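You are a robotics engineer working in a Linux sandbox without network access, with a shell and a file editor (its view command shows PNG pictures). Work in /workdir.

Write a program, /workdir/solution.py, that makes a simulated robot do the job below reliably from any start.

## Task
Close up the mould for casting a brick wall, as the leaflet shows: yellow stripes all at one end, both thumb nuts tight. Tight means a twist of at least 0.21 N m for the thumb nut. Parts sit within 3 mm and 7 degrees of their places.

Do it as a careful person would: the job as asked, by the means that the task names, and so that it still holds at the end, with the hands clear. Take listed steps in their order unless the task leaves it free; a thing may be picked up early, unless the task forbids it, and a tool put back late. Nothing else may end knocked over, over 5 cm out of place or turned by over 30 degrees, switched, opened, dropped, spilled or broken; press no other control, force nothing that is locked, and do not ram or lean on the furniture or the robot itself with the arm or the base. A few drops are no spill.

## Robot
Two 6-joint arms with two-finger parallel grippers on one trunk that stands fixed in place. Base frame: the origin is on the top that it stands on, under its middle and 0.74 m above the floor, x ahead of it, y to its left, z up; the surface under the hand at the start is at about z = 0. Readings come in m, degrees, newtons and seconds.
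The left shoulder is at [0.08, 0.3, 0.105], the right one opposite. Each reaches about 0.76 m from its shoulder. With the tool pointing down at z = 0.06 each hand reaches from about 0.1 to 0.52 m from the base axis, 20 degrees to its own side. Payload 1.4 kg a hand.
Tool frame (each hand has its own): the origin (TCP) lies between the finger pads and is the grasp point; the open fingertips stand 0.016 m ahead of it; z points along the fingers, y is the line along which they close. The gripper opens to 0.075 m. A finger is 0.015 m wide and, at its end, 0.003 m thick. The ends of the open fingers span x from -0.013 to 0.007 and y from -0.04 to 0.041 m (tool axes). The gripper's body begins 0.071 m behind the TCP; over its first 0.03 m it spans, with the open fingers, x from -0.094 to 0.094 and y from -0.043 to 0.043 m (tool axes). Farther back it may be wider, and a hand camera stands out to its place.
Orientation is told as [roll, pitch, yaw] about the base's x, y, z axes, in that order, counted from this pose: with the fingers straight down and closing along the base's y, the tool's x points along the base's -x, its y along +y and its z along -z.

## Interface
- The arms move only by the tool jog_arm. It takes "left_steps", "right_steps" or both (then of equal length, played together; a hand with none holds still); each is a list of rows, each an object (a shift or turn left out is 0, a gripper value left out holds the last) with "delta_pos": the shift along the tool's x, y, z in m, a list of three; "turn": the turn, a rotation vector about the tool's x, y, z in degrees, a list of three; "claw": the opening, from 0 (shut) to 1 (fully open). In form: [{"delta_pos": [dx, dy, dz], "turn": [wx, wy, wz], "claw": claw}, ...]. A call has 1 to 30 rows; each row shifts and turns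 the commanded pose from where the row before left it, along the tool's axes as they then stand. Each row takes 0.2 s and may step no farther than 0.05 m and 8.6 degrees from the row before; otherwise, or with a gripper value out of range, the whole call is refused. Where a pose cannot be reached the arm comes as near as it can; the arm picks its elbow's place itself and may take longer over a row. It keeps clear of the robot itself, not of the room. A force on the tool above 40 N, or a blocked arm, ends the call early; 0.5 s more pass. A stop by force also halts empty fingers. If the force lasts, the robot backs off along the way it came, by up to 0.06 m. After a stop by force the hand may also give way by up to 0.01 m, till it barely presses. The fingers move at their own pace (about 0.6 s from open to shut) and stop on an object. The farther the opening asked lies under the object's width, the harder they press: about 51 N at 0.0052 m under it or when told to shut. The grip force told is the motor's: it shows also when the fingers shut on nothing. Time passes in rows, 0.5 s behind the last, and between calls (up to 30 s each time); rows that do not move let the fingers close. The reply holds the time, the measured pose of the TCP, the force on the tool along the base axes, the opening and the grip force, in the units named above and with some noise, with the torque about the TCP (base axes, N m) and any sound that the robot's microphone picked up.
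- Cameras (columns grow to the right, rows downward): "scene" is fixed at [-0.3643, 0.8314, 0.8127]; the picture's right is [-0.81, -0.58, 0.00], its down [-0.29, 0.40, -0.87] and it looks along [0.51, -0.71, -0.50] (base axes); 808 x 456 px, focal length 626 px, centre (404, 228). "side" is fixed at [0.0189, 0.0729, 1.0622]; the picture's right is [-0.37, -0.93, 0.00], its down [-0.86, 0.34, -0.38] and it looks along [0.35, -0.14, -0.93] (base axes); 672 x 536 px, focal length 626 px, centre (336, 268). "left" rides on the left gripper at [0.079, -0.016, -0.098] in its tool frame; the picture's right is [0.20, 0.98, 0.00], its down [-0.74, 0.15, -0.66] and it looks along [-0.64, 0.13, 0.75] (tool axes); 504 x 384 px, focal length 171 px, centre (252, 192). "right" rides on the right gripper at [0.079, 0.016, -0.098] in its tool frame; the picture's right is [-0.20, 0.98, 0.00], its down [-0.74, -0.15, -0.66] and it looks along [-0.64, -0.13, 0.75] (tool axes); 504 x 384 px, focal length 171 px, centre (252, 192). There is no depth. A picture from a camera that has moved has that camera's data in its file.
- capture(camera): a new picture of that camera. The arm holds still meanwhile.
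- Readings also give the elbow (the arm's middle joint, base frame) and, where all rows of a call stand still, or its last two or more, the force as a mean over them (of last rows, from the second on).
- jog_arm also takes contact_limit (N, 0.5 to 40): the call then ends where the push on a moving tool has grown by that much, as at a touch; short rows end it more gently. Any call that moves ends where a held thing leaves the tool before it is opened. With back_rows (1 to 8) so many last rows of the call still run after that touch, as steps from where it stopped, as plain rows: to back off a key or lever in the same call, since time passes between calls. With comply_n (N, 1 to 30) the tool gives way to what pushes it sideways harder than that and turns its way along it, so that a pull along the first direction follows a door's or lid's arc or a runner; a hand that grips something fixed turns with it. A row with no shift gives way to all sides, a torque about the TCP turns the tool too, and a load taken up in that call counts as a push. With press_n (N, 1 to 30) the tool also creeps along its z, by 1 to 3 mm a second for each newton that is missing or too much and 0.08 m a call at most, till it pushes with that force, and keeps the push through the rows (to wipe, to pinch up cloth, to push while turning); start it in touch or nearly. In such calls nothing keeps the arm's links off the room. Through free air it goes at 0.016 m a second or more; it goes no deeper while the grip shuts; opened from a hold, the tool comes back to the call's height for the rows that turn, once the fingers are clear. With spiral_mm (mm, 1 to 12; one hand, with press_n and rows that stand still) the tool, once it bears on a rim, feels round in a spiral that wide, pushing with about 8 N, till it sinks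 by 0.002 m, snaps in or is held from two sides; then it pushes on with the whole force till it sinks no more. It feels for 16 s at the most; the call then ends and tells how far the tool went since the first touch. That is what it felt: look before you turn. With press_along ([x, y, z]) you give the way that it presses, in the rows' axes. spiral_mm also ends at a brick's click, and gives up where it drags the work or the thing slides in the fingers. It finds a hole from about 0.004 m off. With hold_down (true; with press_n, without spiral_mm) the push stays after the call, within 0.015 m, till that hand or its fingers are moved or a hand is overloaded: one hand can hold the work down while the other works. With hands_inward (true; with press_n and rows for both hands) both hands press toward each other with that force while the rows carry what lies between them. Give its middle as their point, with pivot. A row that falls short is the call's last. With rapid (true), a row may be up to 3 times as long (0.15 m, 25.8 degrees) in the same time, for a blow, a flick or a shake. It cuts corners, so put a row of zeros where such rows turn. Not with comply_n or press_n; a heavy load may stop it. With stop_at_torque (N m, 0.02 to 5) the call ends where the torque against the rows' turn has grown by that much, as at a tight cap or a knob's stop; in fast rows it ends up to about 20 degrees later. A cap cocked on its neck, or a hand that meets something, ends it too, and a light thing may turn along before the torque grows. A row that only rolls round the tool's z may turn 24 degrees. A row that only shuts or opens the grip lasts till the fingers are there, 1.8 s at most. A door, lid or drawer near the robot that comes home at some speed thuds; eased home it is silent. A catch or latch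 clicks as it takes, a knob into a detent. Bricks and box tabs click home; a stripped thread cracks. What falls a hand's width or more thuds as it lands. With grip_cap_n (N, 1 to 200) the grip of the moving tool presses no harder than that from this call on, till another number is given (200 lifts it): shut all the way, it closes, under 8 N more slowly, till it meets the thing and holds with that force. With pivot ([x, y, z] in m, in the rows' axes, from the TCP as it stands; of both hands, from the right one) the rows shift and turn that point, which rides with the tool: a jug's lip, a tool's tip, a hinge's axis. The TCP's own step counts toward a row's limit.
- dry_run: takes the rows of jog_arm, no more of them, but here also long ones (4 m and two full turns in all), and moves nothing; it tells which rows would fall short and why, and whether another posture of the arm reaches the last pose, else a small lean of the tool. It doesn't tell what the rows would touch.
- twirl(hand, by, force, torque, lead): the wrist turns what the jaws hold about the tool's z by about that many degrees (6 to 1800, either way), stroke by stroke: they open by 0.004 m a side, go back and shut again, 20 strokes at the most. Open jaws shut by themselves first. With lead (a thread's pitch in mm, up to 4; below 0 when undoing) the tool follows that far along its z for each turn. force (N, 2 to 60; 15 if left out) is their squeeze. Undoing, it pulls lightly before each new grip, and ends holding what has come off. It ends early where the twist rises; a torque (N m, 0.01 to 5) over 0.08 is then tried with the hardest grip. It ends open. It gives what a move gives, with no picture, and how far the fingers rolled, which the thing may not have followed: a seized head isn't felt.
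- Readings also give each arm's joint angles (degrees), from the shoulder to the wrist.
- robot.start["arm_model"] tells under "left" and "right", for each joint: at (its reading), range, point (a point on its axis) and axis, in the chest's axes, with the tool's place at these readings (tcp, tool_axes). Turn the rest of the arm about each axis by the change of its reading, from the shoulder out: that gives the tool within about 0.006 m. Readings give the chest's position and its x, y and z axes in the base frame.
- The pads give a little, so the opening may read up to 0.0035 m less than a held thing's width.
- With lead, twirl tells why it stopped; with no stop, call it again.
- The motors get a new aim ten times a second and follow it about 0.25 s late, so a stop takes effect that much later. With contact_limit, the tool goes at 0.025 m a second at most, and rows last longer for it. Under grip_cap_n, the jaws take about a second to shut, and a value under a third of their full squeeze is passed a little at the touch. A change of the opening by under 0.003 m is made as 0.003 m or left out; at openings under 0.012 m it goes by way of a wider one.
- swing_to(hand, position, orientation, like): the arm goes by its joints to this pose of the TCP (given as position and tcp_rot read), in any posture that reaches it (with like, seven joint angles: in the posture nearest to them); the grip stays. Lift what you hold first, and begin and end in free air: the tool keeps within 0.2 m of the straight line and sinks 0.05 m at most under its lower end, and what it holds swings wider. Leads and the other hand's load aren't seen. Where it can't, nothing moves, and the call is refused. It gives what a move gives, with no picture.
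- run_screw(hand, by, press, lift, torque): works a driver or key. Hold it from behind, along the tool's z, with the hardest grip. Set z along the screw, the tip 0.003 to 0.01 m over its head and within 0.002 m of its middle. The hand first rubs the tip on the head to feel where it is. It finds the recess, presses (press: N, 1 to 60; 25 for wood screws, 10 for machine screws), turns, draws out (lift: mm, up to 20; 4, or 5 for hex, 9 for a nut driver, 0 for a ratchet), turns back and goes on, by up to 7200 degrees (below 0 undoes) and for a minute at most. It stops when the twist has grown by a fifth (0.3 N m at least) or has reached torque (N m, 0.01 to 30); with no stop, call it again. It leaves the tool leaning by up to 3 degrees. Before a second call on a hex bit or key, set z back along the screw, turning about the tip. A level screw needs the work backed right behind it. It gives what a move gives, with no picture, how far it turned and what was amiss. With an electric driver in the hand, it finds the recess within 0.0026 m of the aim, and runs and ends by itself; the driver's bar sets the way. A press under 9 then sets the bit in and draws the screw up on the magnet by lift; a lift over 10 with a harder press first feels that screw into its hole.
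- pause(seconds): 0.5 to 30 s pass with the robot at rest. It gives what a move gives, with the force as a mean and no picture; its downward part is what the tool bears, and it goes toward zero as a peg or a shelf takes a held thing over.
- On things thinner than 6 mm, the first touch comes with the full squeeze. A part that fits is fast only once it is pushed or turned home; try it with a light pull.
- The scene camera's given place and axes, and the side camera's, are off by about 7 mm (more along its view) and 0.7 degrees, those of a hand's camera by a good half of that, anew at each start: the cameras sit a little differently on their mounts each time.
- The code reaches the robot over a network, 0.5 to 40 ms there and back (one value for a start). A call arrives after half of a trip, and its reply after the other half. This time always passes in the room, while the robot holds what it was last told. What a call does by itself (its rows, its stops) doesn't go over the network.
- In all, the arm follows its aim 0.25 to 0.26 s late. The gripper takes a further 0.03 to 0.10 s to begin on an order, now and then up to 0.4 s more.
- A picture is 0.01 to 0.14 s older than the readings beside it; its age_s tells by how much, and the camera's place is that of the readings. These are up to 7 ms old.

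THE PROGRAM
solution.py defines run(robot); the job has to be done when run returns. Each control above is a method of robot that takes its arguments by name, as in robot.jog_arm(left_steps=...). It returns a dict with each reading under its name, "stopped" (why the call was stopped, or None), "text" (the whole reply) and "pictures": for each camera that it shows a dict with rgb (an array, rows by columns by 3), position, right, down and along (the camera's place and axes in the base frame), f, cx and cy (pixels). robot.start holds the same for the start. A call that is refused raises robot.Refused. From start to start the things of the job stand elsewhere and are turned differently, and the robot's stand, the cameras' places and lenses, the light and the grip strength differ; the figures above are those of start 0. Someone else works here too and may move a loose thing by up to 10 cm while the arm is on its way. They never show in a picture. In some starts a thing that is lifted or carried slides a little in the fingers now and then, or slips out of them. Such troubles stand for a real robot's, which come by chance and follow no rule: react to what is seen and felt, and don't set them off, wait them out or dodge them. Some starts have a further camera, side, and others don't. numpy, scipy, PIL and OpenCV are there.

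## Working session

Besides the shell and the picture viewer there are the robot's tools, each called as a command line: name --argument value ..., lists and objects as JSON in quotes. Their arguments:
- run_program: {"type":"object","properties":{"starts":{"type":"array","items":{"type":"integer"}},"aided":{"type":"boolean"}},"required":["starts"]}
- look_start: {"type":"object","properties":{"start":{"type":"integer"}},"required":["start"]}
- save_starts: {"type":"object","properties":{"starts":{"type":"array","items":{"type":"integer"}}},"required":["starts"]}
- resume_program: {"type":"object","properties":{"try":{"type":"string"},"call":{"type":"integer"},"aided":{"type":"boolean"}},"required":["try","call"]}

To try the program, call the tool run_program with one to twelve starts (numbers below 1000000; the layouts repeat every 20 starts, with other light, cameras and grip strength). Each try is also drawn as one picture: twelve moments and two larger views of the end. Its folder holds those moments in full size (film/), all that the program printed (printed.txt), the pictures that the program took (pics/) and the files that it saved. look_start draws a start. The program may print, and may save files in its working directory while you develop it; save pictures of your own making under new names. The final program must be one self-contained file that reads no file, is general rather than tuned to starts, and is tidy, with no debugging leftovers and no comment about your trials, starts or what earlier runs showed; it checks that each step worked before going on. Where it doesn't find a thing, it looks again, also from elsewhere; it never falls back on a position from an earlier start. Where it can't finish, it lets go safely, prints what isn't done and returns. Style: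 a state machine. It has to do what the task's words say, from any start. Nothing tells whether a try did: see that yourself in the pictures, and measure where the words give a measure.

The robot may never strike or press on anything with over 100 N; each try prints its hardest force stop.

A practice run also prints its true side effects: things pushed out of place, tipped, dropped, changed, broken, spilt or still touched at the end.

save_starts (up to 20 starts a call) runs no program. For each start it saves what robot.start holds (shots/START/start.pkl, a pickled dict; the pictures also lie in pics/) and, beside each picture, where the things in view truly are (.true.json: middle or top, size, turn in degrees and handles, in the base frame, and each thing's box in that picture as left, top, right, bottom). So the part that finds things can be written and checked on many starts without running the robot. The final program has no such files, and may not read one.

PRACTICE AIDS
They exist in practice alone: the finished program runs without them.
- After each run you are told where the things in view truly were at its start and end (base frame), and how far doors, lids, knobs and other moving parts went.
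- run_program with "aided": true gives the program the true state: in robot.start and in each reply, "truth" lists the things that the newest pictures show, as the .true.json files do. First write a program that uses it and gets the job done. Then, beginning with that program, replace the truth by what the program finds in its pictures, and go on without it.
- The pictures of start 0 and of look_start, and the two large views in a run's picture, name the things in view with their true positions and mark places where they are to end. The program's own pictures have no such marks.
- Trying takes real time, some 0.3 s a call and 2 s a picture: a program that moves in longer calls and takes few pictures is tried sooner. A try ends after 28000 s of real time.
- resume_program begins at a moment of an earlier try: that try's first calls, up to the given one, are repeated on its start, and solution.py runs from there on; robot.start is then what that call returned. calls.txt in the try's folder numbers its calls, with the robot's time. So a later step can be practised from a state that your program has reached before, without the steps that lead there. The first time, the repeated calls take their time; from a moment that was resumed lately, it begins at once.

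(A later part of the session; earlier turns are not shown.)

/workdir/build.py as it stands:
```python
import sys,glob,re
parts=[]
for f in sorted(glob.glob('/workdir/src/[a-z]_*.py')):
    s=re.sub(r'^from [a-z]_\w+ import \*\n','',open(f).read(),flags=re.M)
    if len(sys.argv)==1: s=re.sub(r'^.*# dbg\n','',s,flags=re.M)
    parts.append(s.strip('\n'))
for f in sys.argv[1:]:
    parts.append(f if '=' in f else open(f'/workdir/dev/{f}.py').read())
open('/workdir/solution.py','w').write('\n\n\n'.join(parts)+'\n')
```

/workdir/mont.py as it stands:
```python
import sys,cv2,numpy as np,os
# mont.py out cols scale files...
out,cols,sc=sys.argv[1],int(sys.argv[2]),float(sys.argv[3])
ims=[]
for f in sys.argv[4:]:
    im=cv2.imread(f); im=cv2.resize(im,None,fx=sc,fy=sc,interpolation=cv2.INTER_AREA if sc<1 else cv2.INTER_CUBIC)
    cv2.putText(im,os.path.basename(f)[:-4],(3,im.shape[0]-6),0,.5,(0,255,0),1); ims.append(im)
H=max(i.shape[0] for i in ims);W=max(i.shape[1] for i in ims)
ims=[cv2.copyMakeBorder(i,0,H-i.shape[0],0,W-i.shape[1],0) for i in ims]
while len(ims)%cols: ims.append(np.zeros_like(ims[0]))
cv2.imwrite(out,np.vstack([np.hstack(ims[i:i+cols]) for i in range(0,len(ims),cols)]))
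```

View /workdir/runs/054_start341/film.png

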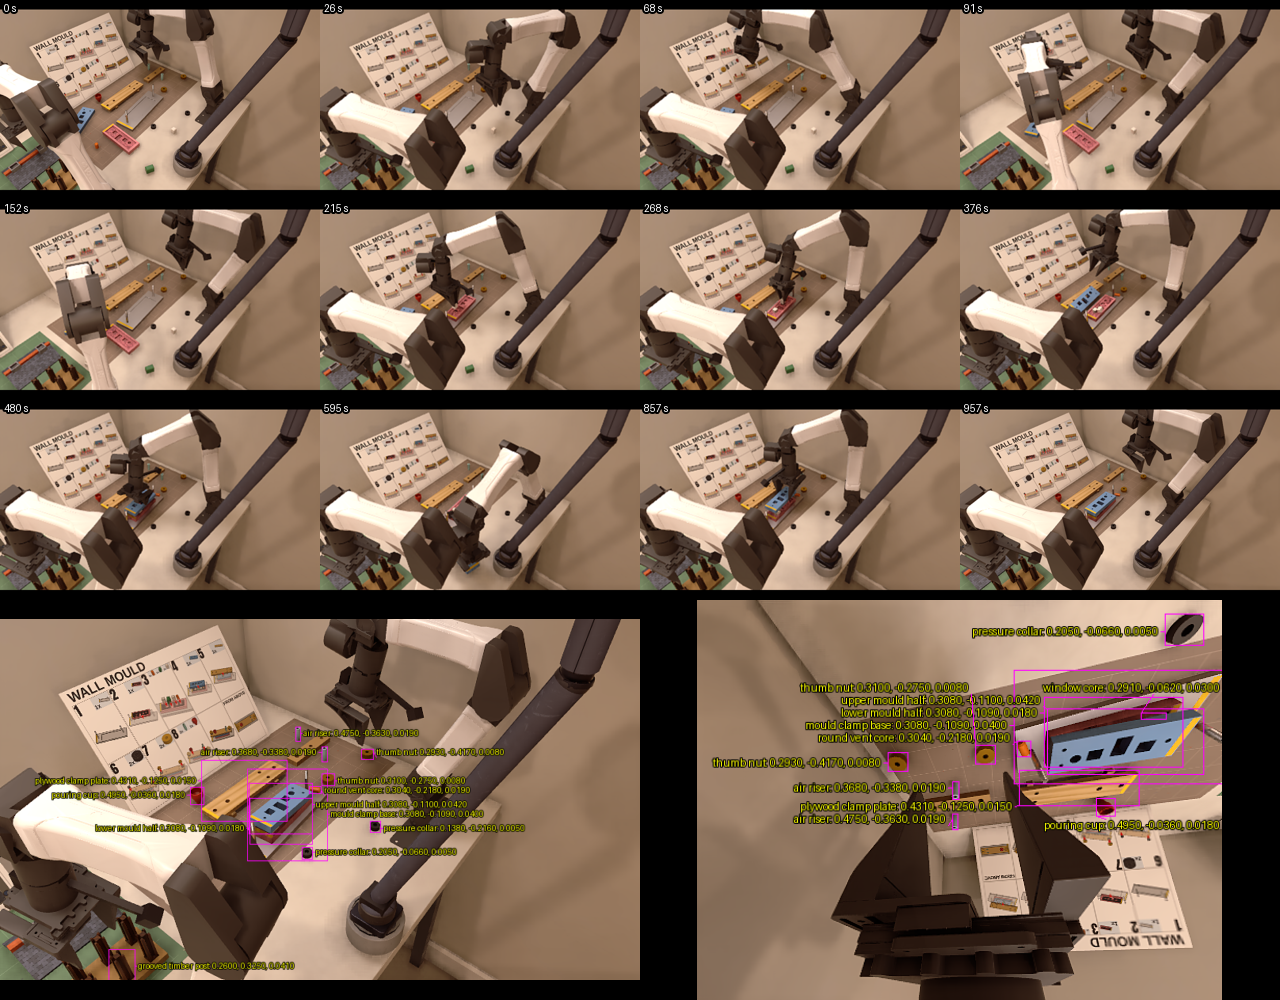

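```bash
cd /workdir && export OMP_NUM_THREADS=1; python3 dev/seq.py 054_start341 | awk '{t=$3+0} t>95 && t<440' | cut -c1-130 | head -70
```

```text
459 147 151 ['/workdir/runs/054_start341/pics/495_right.json', '/workdir/runs/054_start341/pics/497_right.json', '/workdir/runs/05
64 079_left 97s  3.1 [-72.  25.  71.  63. 113. -84.] [  99. -164.  177.]
66 081_left 99s  2.0 [-81.  10.  87.  73. 101. -98.] [ 44. -72. 172.]
68 084_left 107s  7.1 [-75. -15. 120.  76.  72.  24.] [165. 163. 130.]
70 086_left 111s  4.8 [-67. -27. 133.  56. 115. -57.] [ 42.  81. 122.]
72 089_left 116s  4.8 [-25.  23.  79.  61.  92. 108.] [493. 143. 131.]
74 091_left 120s  3.6 [-77.  19.  78.  77.  89. -23.] [125. -35. 139.]
76 094_left 152s  32.7 [-33.  13. 100.  71.  82.   6.] [298. 175.  86.]
78 096_left 156s  3.1 [-24.  -7. 118.  50. 102.  74.] [342. 182. 100.]
80 098_left 159s  3.1 [-31. -29. 141.  33.  90.  -6.] [267. 171.  80.]
83 102_right 165s  3.4 2.9 [ 26. -10. 130.  54.  65.  44.] [ 203. -120.   84.]
85 104_right 167s  1.9 [ 58. -12. 136.  31.  83.  81.] [167. -15.  64.]
87 107_right 171s  4.5 [ 54. -14. 130.  46.  94. -48.] [ 243. -129.   71.]
90 110_right 178s  2.4 3.8 [57. 37. 68. 76. 98. 55.] [268.  47.  65.]
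94 115_right 183s  2.6 0.9 2.1 [57. 39. 75. 67. 98. 56.] [271.  48.  22.]
97 119_right 192s  2.0 6.5 [ 39.  15. 100.  65.  85. -61.] [ 318. -122.   67.]
99 121_right 194s  2.5 [ 40.  17. 105.  58.  86. -60.] [ 318. -120.   37.]
104 126_right 200s  1.6 0.9 1.3 2.0 [ 39.  15. 100.  66.  85. -60.] [ 318. -123.   69.]
107 130_right 206s  3.8 2.1 [ 71.   1. 117.  67.  91. -15.] [ 142. -110.   73.]
110 133_right 210s  2.5 1.3 [ 71.   3. 124.  58.  91. -17.] [ 144. -112.   34.]
113 137_right 215s  2.0 3.2 [37. 27. 84. 74. 92. 27.] [313. -87.  75.]
115 139_right 217s  1.9 [38. 27. 87. 70. 92. 28.] [312. -86.  56.]
117 141_right 218s  1.1 [38. 27. 87. 70. 91. 28.] [312. -85.  55.]
124 149_right 228s  1.6 3.6 1.1 1.0 1.1 1.9 [37. 26. 82. 76. 91. 28.] [312. -86.  86.]
127 152_right 234s  1.9 3.4 [59. 45. 55. 62. 91. -5.] [315. 119.  67.]
130 155_right 238s  2.6 1.3 [60. 47. 60. 54. 91. -5.] [318. 128.  24.]
133 159_right 242s  2.0 2.8 [ 32.   1. 117.  49. 105.  31.] [ 316. -162.   65.]
135 161_right 244s  1.9 [ 32.   2. 119.  45. 105.  31.] [ 317. -163.   49.]
137 163_right 245s  1.0 [ 32.   2. 120.  44. 105.  31.] [ 317. -163.   46.]
143 169_right 252s  1.5 1.3 0.9 1.1 1.9 [ 33.  -1. 116.  51. 105.  31.] [ 311. -161.   77.]
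146 173_right 258s  1.9 3.7 [ 63.  55.  39.  66.  74. -37.] [286. 186.  62.]
149 176_right 261s  2.5 1.3 [ 64.  60.  39.  61.  74. -38.] [287. 202.  24.]
152 179_right 267s  2.1 3.1 [ 25.   6. 112.  56.  63. -73.] [ 321. -140.   62.]
154 182_right 268s  1.7 [ 24.   7. 114.  53.  63. -73.] [ 321. -142.   49.]
160 188_right 278s  1.8 3.9 0.9 1.3 1.9 [ 23.   5. 111.  60.  63. -74.] [ 321. -150.   76.]
163 192_right 285s  2.0 4.6 [ 78.  27.  84.  74.  91. 102.] [102.  80.  70.]
166 195_right 289s  2.6 1.3 [ 78.  29.  91.  65.  91. 102.] [103.  80.  27.]
169 198_right 296s  2.1 5.1 [ 44.  19.  94.  71.  92. -56.] [ 315. -116.   75.]
171 200_right 298s  2.1 [ 44.  20.  97.  67.  92. -56.] [ 315. -114.   55.]
173 202_right 299s  1.1 [ 44.  20.  98.  66.  91. -57.] [ 315. -113.   53.]
179 209_right 306s  1.4 1.3 0.9 1.4 1.9 [ 44.  19.  92.  73.  91. -57.] [ 316. -113.   85.]
183 213_left 315s  4.2 1.5 3.4 [-26.  34.  73.  61.  99.  39.] [453. 109.  65.]
186 217_left 320s  2.6 2.1 [-27.  36.  79.  52.  99.  38.] [456.  99.  23.]
189 220_left 326s  2.0 4.1 [-59.  43.  55.  67.  96.  23.] [ 304. -108.   84.]
191 222_left 327s  1.6 [-59.  44.  56.  65.  96.  23.] [ 306. -110.   70.]
198 230_left 336s  1.6 1.4 1.3 0.9 1.1 1.9 [-59.  42.  53.  69.  96.  23.] [ 309. -105.   97.]
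202 234_right 346s  2.1 4.1 4.4 [ 55.  20.  87.  82.  90. -50.] [258. -77. 107.]
204 236_right 349s  2.5 [  49.   14.   96.   71.   98. -106.] [334. -85.  99.]
206 239_right 355s  6.5 [ 42. -10. 131.  16. 110.  72.] [348. -67. 100.]
208 241_right 358s  2.8 [ 38.  -7. 118.  41.  94.   9.] [ 307. -113.   99.]
210 243_right 374s  15.5 [ 18.   0. 105.  63.  72.  53.] [ 310. -130.  139.]
212 246_right 376s  2.7 [ 12.   5.  99.  65.  83. 100.] [ 385. -165.  138.]
214 248_right 381s  5.2 [ 43.  16.  87.  74. 111. -24.] [ 345. -142.  141.]
216 250_right 384s  2.7 [ 41.   2.  90.  80.  94. -79.] [ 324. -146.  182.]
218 252_right 390s  5.7 [33. 24. 78. 70. 83. 79.] [369. -28. 120.]
220 254_right 395s  5.3 [24. 41. 57. 76. 79. 48.] [436. -60.  97.]
222 257_right 398s  3.4 [ 35.  16.  91.  59.  80. -30.] [357. -82. 103.]
224 259_right 402s  3.3 [  36.   19.   89.   39.  104. -105.] [503. -78. 152.]
226 261_right 407s  4.8 [ 38.  11. 110.  15. 113.  23.] [444. -67.  95.]
229 265_right 424s  13.9 3.7 [ 38.   6. 116.  33.  95. -65.] [ 386. -114.   70.]
232 268_right 428s  2.6 1.7 [ 38.  11. 119.  25.  95. -66.] [ 395. -109.   29.]
235 271_right 433s  2.1 2.7 [ 36.  11. 102.  63.  79. -64.] [ 319. -121.   76.]
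237 273_right 435s  1.7 [ 36.  12. 104.  61.  78. -64.] [ 317. -121.   63.]
239 275_right 436s  1.0 [ 36.  12. 105.  60.  78. -64.] [ 318. -120.   62.]
```

```bash
cd /workdir && P=runs/054_start341/pics; python3 mont.py v/m341.png 3 1 $P/169_right.png $P/188_right.png $P/209_right.png $P/220_left.png $P/222_left.png $P/230_left.png $P/234_right.png $P/241_right.png $P/246_right.png
```

```text
(no output)
```

View /workdir/v/m341.png

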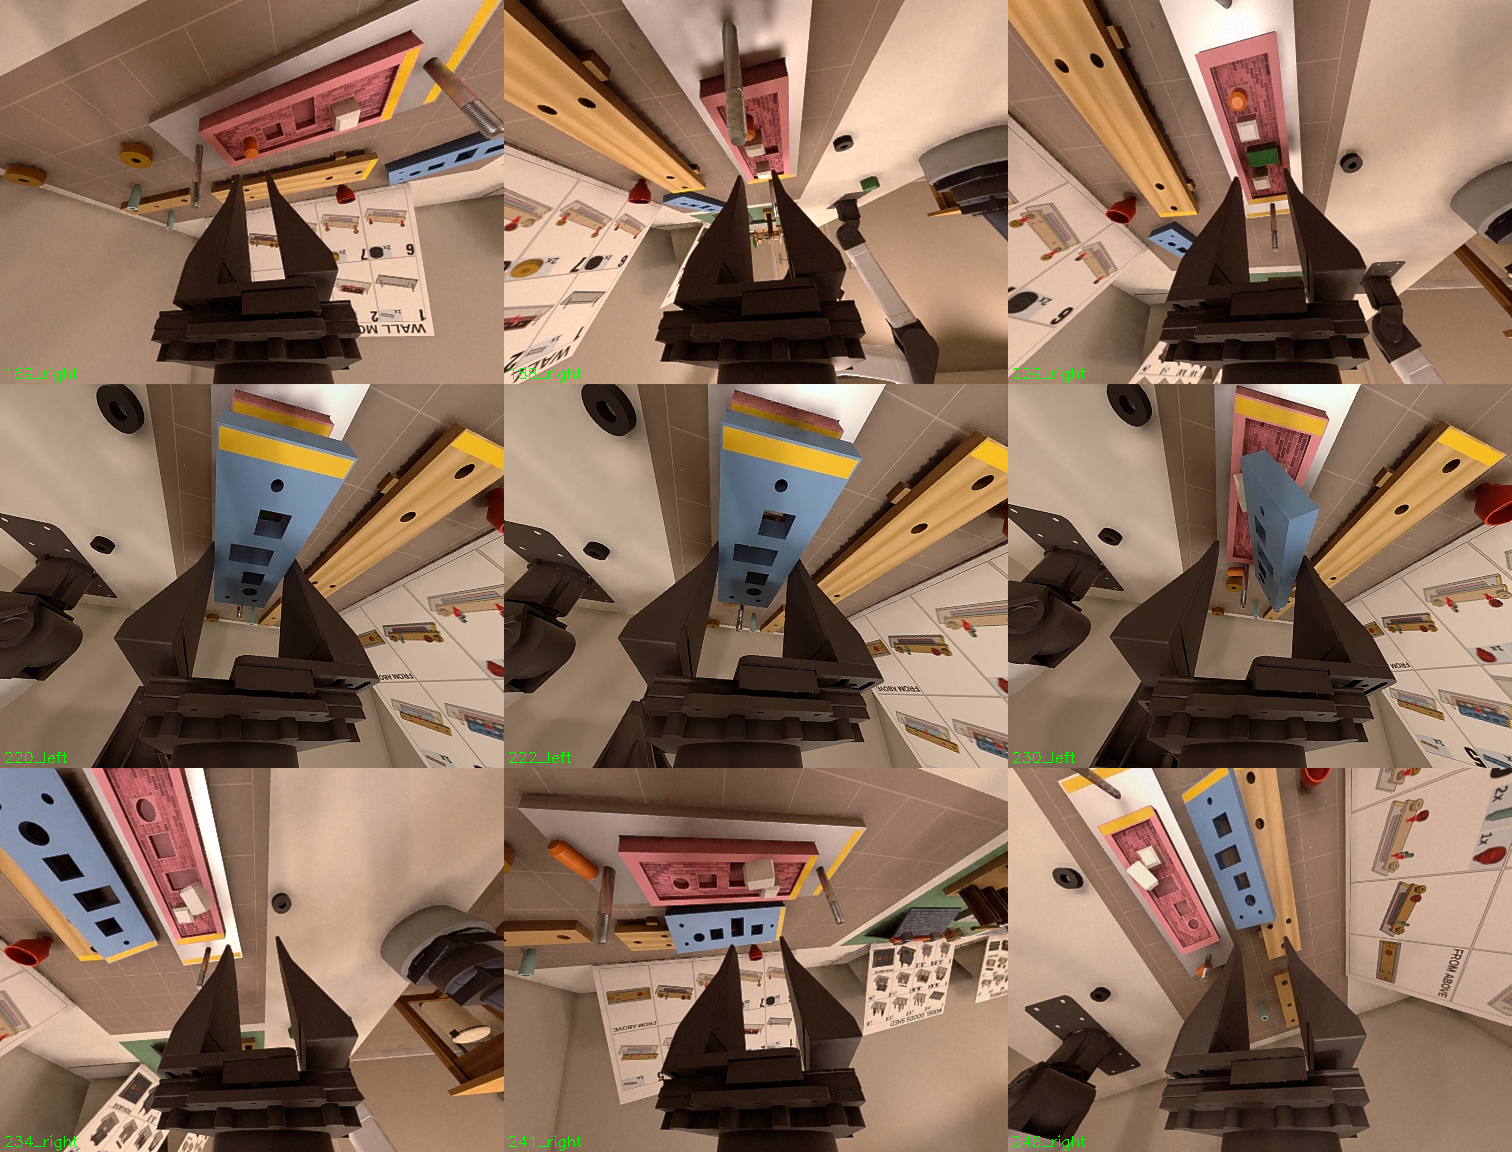

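```bash
cd /workdir && sed -n 1,175p src/f_finding.py
```

```text
from e_planning import *


# ---------------------------------------------------------------------------
# Finding the parts: colour says roughly where, edges say exactly.
# ---------------------------------------------------------------------------

# Ranges of redness, blueness, lightness and lightness over the surroundings.
ANY = (-9, 9)
COLOURS = {"steel": ((-0.25, -0.03), (0.09, 0.27), (-0.4, 9), ANY),
           "pink": ((0.17, 0.7), (0.02, 0.35), (-1.0, 9), ANY),
           "blue": ((-9, -0.15), (0.23, 9), ANY, ANY),
           "wood": ((-0.02, 0.3), (-0.6, -0.11), (-0.15, 9), ANY),
           "yellow": ((-0.1, 0.2), (-9, -0.45), (-0.25, 9), ANY),
           "white": ((-0.22, 0.0), (0.02, 0.22), (0.15, 9), (0.1, 9)),
           "green": ((-9, -0.25), (-9, -0.1), ANY, ANY),
           "orange": ((0.33, 1.0), (-9, -0.33), ANY, ANY),
           "black": ((-0.15, 0.35), (-0.14, 0.25), (-9, -0.35), (-9, -0.25)),
           "brass": ((0.0, 0.42), (-9, -0.6), (-9, 0.1), ANY),
           "mint": ((-0.45, -0.17), (-0.17, 0.2), ANY, ANY),
           "red": ((0.7, 9), (-0.4, 9), ANY, ANY),
           "paper": ((-0.2, 0.05), (0.0, 0.25), (0.2, 9), ANY)}
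ON_TABLE = np.array([0.01, 0.01, 1e-5, 1e-4, 1e-4, 0.3])
ANYHOW = np.array([0.005, 0.005, 0.005, 0.15, 0.15, 0.15])
FIT_SCALES = (2.5, 1.5, 1.0, 0.6, 0.5)


def coloured(view, colour, pixels):
    low, high = np.array(COLOURS[colour], np.float32).T
    tints = sample(view.tints, pixels) / np.float32(1000)
    return np.clip(np.minimum(tints - low, high - tints).min(-1) / 0.06 + 0.5, 0, 1)


def unhidden(view, points, things, margin=1.0 * MM):
    """Which points are in the picture, and behind neither the hand nor one of the things."""
    mask = sample(view.free, np.round(view.project(points)[0]))
    seen = mask > 0
    screens = [(thing.pose, thing.kind.screens, margin) for thing in things
               if (norm(thing.middle - points) < thing.kind.radius + 0.15).any()]
    if (mask == 2).any():
        screens.append((view.pose @ view.hand[0], view.hand[1], 1.2 * MM))
    for pose, solids, grown in screens:
        local = carry(inverse(pose), np.vstack([view.eye, points]))
        for solid in solids:
            seen &= ~solid.hides(local[0], local[1:], grown)
    return seen


def edges_facing(view, thing):
    """Points on the thing's edges that face the camera, and the edges' normals in the picture."""
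    edges, eye = thing.kind.edges, carry(inverse(thing.pose), [view.eye])[0]
    one, other = (((eye - edges[:, :3]) * edges[:, k:k + 3]).sum(1) > 0 for k in (6, 9))
    edges = edges[np.where(edges[:, 12] > 0, one != other, one | other)]
    for solid in thing.kind.screens:
        edges = edges[~solid.hides(eye, edges[:, :3], -0.3 * MM)]
    points = carry(thing.pose, edges[:, :3])
    along = view.project(points + edges[:, 3:6] @ thing.pose[:3, :3].T * MM)[0] - view.project(points)[0]
    return points, unit(along) @ [[0, 1], [-1, 0]], norm(along)


def seen_edges(view, thing, others):
    """The edge points that the picture shows, each with its normal and its worth for a fit."""
    points, normals, length = edges_facing(view, thing)
    seen = unhidden(view, points, [other for other in others if other is not thing])
    points, normals, length = points[seen], normals[seen], length[seen]
    pixels = view.project(points)[0]
    crowded = np.zeros(len(points), bool)
    a, b = cKDTree(pixels).query_pairs(3.0, output_type="ndarray").T
    side_by_side = (np.abs((normals[a] * normals[b]).sum(1)) > 0.9) & (norm(points[a] - points[b]) > 1.6 * MM)
    side_by_side &= np.abs(((pixels[a] - pixels[b]) * normals[a]).sum(1)) > 0.4 * norm(pixels[a] - pixels[b])
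    crowded[a[side_by_side]] = crowded[b[side_by_side]] = True
    return points, normals, np.minimum(length, 1) * np.where(crowded, 0.15, 1)


def steps_across(view, pixels, normals, reach):
    """Where the colour steps along each normal, and how surely each place is an edge of that direction."""
    offsets = np.arange(-reach, reach + 0.01, 0.5)
    gx, gy = (sample(part, pixels[:, None] + offsets[:, None] * normals[:, None]) for part in view.gradient)
    nx, ny = normals.T[..., None, None]
    across, along = norm(gx * nx + gy * ny), norm(gy * nx - gx * ny)[:, 1:-1]
    before, here, after = across[:, :-2], across[:, 1:-1], across[:, 2:]
    peak = (here >= before) & (here > after) & (here > 1.5 * along)
    places = offsets[1:-1] + 0.25 * (after - before) / np.maximum(2 * here - before - after, 1e-6)
    sure = peak * here ** 2 / (here ** 2 + 6.0 ** 2) * np.sqrt(here / (across.max(1, keepdims=True) + 1e-6))
    return np.where(peak, places, 99), sure


def fit(views, group, others, frame, doubt, scales=FIT_SCALES):
    """Move a rigid group of things onto their edges in the pictures.

    doubt says how far it may shift and turn, in the given frame.
    Returns the share of the edges that were found, and how much edge should have shown.
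    """
    total, found, expected = np.zeros(6), 0, 0
    for round_, scale in enumerate(scales):
        if round_ % 3 == 0:
            sights = [(view, thing, carry(inverse(thing.pose), points), normals, worth)
                      for view in views for thing in group
                      for points, normals, worth in [seen_edges(view, thing, [*others, *group])] if len(points)]
        knowledge, pull, found, expected = np.diag(doubt ** -2), -total / doubt ** 2, 0, 0
        for view, thing, points, normals, worth in sights:
            points = carry(thing.pose, points)
            places, sure = steps_across(view, view.project(points)[0], normals, 2 * scale + 1)
            weight = sure * soft_weight(places, scale)
            best = np.arange(len(points)), weight.argmax(1)
            slope = view.slopes(points, normals) @ frame[:3, :3]
            slope = np.c_[slope, np.cross(carry(inverse(frame), points), slope)]
            weighted = slope.T * weight[best] * worth / 0.5 ** 2
            knowledge, pull = knowledge + weighted @ slope, pull + weighted @ places[best]
            found += (np.minimum(2 * sure * soft_weight(places, 1.5), 1).max(1) * worth).sum()
            expected += worth.sum()
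        step = np.linalg.solve(knowledge, pull) * (1.4 if round_ < len(scales) - 1 else 1)
        total += step
        for thing in group:
            thing.pose = frame @ motion(step) @ inverse(frame) @ thing.pose
    return found / (expected + 3), expected


def upper_points(kind):
    """Points well inside the thing's outline."""
    points = part_beads(kind)[:, :3]
    if kind.large:
        points = points[np.abs(points[:, 0]) < kind.size[0] / 2 - 0.018]
        return points[::len(points) // 40 + 1] * [1, 1, 0] + UP * kind.solids[0].high[0, 2]
    solid = kind.solids[0]
    return solid.middle + 0.65 * (solid.corners[::len(solid.low) // 4] - solid.middle)


def evidence(views, thing, others, shifts=np.zeros((1, 3))):
    """How well edges, colour and stripe agree with the thing at its pose and at shifted ones; each from 0 to 1."""
    kind = thing.kind
    patches = [(kind.colour, upper_points(kind))]
    if kind.stripe:
        top = kind.solids[0].high[0, 2]
        patches.append(("yellow", spaced([kind.stripe, -0.02, top], [kind.stripe, 0.02, top], 0.005)))
    sums, counts = np.zeros((3, len(shifts))), np.full((3, 1), 1e-6)
    for view in views:
        points, normals, length = edges_facing(view, thing)
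        seen = np.flatnonzero(unhidden(view, points, others))
        seen = seen[::len(seen) // 120 + 1]
        doubled = np.c_[normals[:, 0] ** 2 - normals[:, 1] ** 2, 2 * normals.prod(1)] * np.minimum(length, 1)[:, None]
        sums[0] += (sample(view.grain, view.project(points[seen] + shifts[:, None])[0]) * doubled[seen]).sum((1, 2))
        counts[0] += norm(doubled[seen]).sum() + 1
        for row, (colour, points) in enumerate(patches, 1):
            points = carry(thing.pose, points)
            points = points[unhidden(view, points, others)]
            sums[row] += coloured(view, colour, view.project(points + shifts[:, None])[0]).sum(1)
            counts[row] += len(points)
    return sums / counts


def merit(agreement):
    return agreement[0] + 0.3 * agreement[1] + 0.3 * agreement[2]


def nearest_views(views, spot, others, count):
    seeing = [view for view in views if unhidden(view, spot[None], others)[0]]
    return sorted(seeing, key=lambda view: norm(view.eye - spot) ** 1.5 / np.sqrt(view.eye[2]))[:count]


def search(views, kind, poses, others, reach):
    """The thing that best explains the pictures near one of the poses, and its merit."""
    shifts, trials = square_of_shifts(reach, max(reach / 5, 1.5 * MM)), []
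    for pose in poses:
        merits = merit(evidence(views[:4], Thing(kind, pose), others, shifts))
        trials.append((merits.max(), shift(*shifts[merits.argmax()]) @ pose))
    results = []
    for _, pose in sorted(trials, key=lambda trial: -trial[0])[:3]:
        thing = Thing(kind, pose)
        slide_to_edges(views, thing, others)
        results.append((merit(evidence(views, thing, others))[0] - 0.06 * (tilt_of(pose) > 0.1), thing))
    return max(results, key=lambda result: result[0])[::-1]


def slide_to_edges(views, thing, others):
```

```bash
cd /workdir && python3 build.py wrap 'STOP=lambda job,s: s=="plan" and job.seat.kind is PLATE or job.seat.tries>3 and job.seat.kind is UPPER'
```

```text
(no output)
```

run_program --starts '[341]' --aided true

```text
start 341: the program ran to its end; ended at 358 s after 208 calls; force stops 0; side effects: none; picture: runs/055_start341/film.png
truly, at the start (base frame, m): mould clamp base middle [0.308, -0.109, 0.04], turned -85.0 degrees; lower mould half middle [0.264, 0.063, 0.009], turned 177.0 degrees; window core middle [0.124, -0.094, 0.013], turned -8.0 degrees; door core middle [0.089, 0.099, 0.013], turned 150.0 degrees; window core middle [0.271, 0.216, 0.013], turned -81.0 degrees; round vent core middle [0.308, 0.144, 0.013], turned -50.0 degrees; upper mould half middle [0.457, 0.1, 0.008], turned -68.0 degrees; plywood clamp plate middle [0.43, -0.125, 0.015], turned -90.0 degrees; pressure collar middle [0.205, -0.066, 0.005], turned 132.0 degrees; pressure collar middle [0.138, -0.216, 0.005], turned 129.0 degrees; pouring cup middle [0.495, -0.036, 0.018], turned 127.0 degrees; air riser middle [0.475, -0.363, 0.019], turned 119.0 degrees; air riser middle [0.368, -0.338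, 0.019], turned 135.0 degrees; thumb nut middle [0.31, -0.275, 0.008], turned 89.0 degrees; thumb nut middle [0.293, -0.417, 0.008], turned -100.0 degrees; slate roof middle [0.43, 0.335, 0.026], turned -90.0 degrees
truly, at the end (base frame, m): mould clamp base middle [0.308, -0.109, 0.04], turned -85.0 degrees; lower mould half middle [0.308, -0.109, 0.018], turned -85.0 degrees; window core middle [0.309, -0.072, 0.027], turned -85.0 degrees; door core middle [0.305, -0.101, 0.027], turned -85.0 degrees; window core middle [0.314, -0.129, 0.027], turned -85.0 degrees; round vent core middle [0.318, -0.151, 0.027], turned -113.0 degrees; upper mould half middle [0.309, -0.109, 0.035], turned -85.0 degrees; plywood clamp plate middle [0.43, -0.125, 0.015], turned -90.0 degrees; pressure collar middle [0.205, -0.066, 0.005], turned 132.0 degrees; pressure collar middle [0.138, -0.216, 0.005], turned 129.0 degrees; pouring cup middle [0.495, -0.036, 0.018], turned 127.0 degrees; air riser middle [0.475, -0.363, 0.019], turned 119.0 degrees; air riser middle [0.368, -0.338, 0.019], turned 135.0 degrees; thumb nut middle [0.31, -0.275, 0.008], turned 89.0 degrees; thumb nut middle [0.293, -0.417, 0.008], turned -100.0 degrees; mould leaflet middle [0.639, -0.12, 0.133], turned -90.0 degrees
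```

```bash
cd /workdir; sed 's/  */ /g' runs/055_start341/log.txt | sed -n '/== upper/,$p' | cut -c1-170; sed -n 186,203p runs/054_start341/calls.txt | tr '\n' ';'; cat dev/stub.py; sed -n 175,332p src/f_finding.py | grep -n "^def " 
```

```text
== upper mould half left 0.6 lean 15 
[186 327s] approach
 190 approach 0.97 1.40 [-0.0 -0.1 -0.0] T[ 0.2 -0.5 0.0] 0
[190 336s] grip
 at grasp [-1.1 1.0 -0.2 0.2 0.0 0.3] [ 0.7 -0.7 0.6]
[192 341s] lift
 193 grip w54.5 [1.0 0.2 0.0] [ 3.2 1.4 19.9]
[194 343s] carry
[195 347s] align
 196 sight 0.88 0.95 [ 0.2 -0.0] [ 0.4 -0.5 -0.2 -0.1 0.0 0.0] [-1.5 -3.0 27.9 0.5 0.1 -0.4] T[-0.3 -0.9 0.2] 1
 198 sight 0.89 0.96 [0.2 0.0] [ 0.4 -0.4 -0.2 -0.1 0.0 0.0] [ 1.2 0.2 15.5 -0.0 0.1 0.0] T[-0.0 -0.6 0.5] 0
 200 sight 0.78 0.95 [-0.0 -0.2] [ 0.8 -0.4 0.2 -0.1 0.0 0.1] [-0.9 -0.7 12.8 -0.1 0.3 0.1] T[ 0.0 -0.4 0.3] 0
[200 350s] engage
 first [ 0.4 0.1 9.6 0.0 -0.0 0.0] [ 1.6 -2.3 0.9]
[201 351s] sink
 down [ 0.4 -0.4 4.8 0.0 -0.2 0.0] [ 0.2 -1.0 -1.0]
 down [-0.1 0.1 -0.1 0.0 -0.2 0.1] [ 0.0 -0.3 -1.0]
 204 sight 0.87 0.94 [ 0.0 -0.0] [ 0.3 -0.5 -0.0 -0.0 0.0 0.1] [ 0.3 0.1 0.6 -0.1 -0.3 0.1] T[ 0.1 -0.4 0.5] 0
[204 354s] release
 208 released 0.95 [ 0.2 0.2 -0.0 -0.0 0.0 0.1] T[ 0.1 -0.3 0.1] 0
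[208 358s] choose
[208 358s] plan
END 208 calls 357.9 s; real 295 MB 417 cpu 58
186 319.7 s capture;187 321.7 s jog_arm;188 325.8 s jog_arm;189 325.8 s capture;190 327.4 s jog_arm;191 327.4 s capture;192 329.0 s jog_arm;193 330.4 s jog_arm;194 331.7 s jog_arm;195 332.6 s jog_arm;196 333.7 s jog_arm;197 335.6 s jog_arm;198 335.6 s capture;199 337.7 s jog_arm;200 341.8 s jog_arm;201 346.2 s jog_arm;202 346.2 s capture;203 348.7 s jog_arm;def run(robot):
    print(robot.start["text"][-300:])
    for c in ("scene", "right", "left"):
        r = robot.capture(camera=c)
        for t in r.get("truth", []) or []:
            if any(k in str(t.get("name")) for k in ("mould", "core", "plate")):
                print(c, t["name"], t["centre"], t["yaw"], t.get("tilt"), t.get("foot_top_z"))
1:def slide_to_edges(views, thing, others):
6:def end_over_end(kind, pose):
10:def tumble(views, thing, others, random):
35:def ways_to_lie(kind):
51:def poses_near(kind, spot, yaw):
62:def floor_under(things, spots):
73:def colour_map(views, colour, spots, raised, others):
89:def footprint_filter(length, width, x, yaw, gap, radius):
99:def likely_places(views, kind, others, span, floor):
130:def find(views, kind, others, count, span, floor=None):
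148:def find_leaflet(views):
```

```bash
cd /workdir && python3 build.py && cmp solution.py dev/final_053.py && wc -l solution.py src/* && ls dev | head -80
```

```text
   2574 solution.py
      0 src/__pycache__
    175 src/a_geometry.py
    309 src/b_shapes.py
    231 src/c_views.py
    242 src/d_arm.py
    125 src/e_planning.py
    332 src/f_finding.py
    111 src/g_grasps.py
    248 src/h_workplace.py
    235 src/i_moves.py
    614 src/j_job.py
   5196 totalwc: src/__pycache__: Is a directory
```

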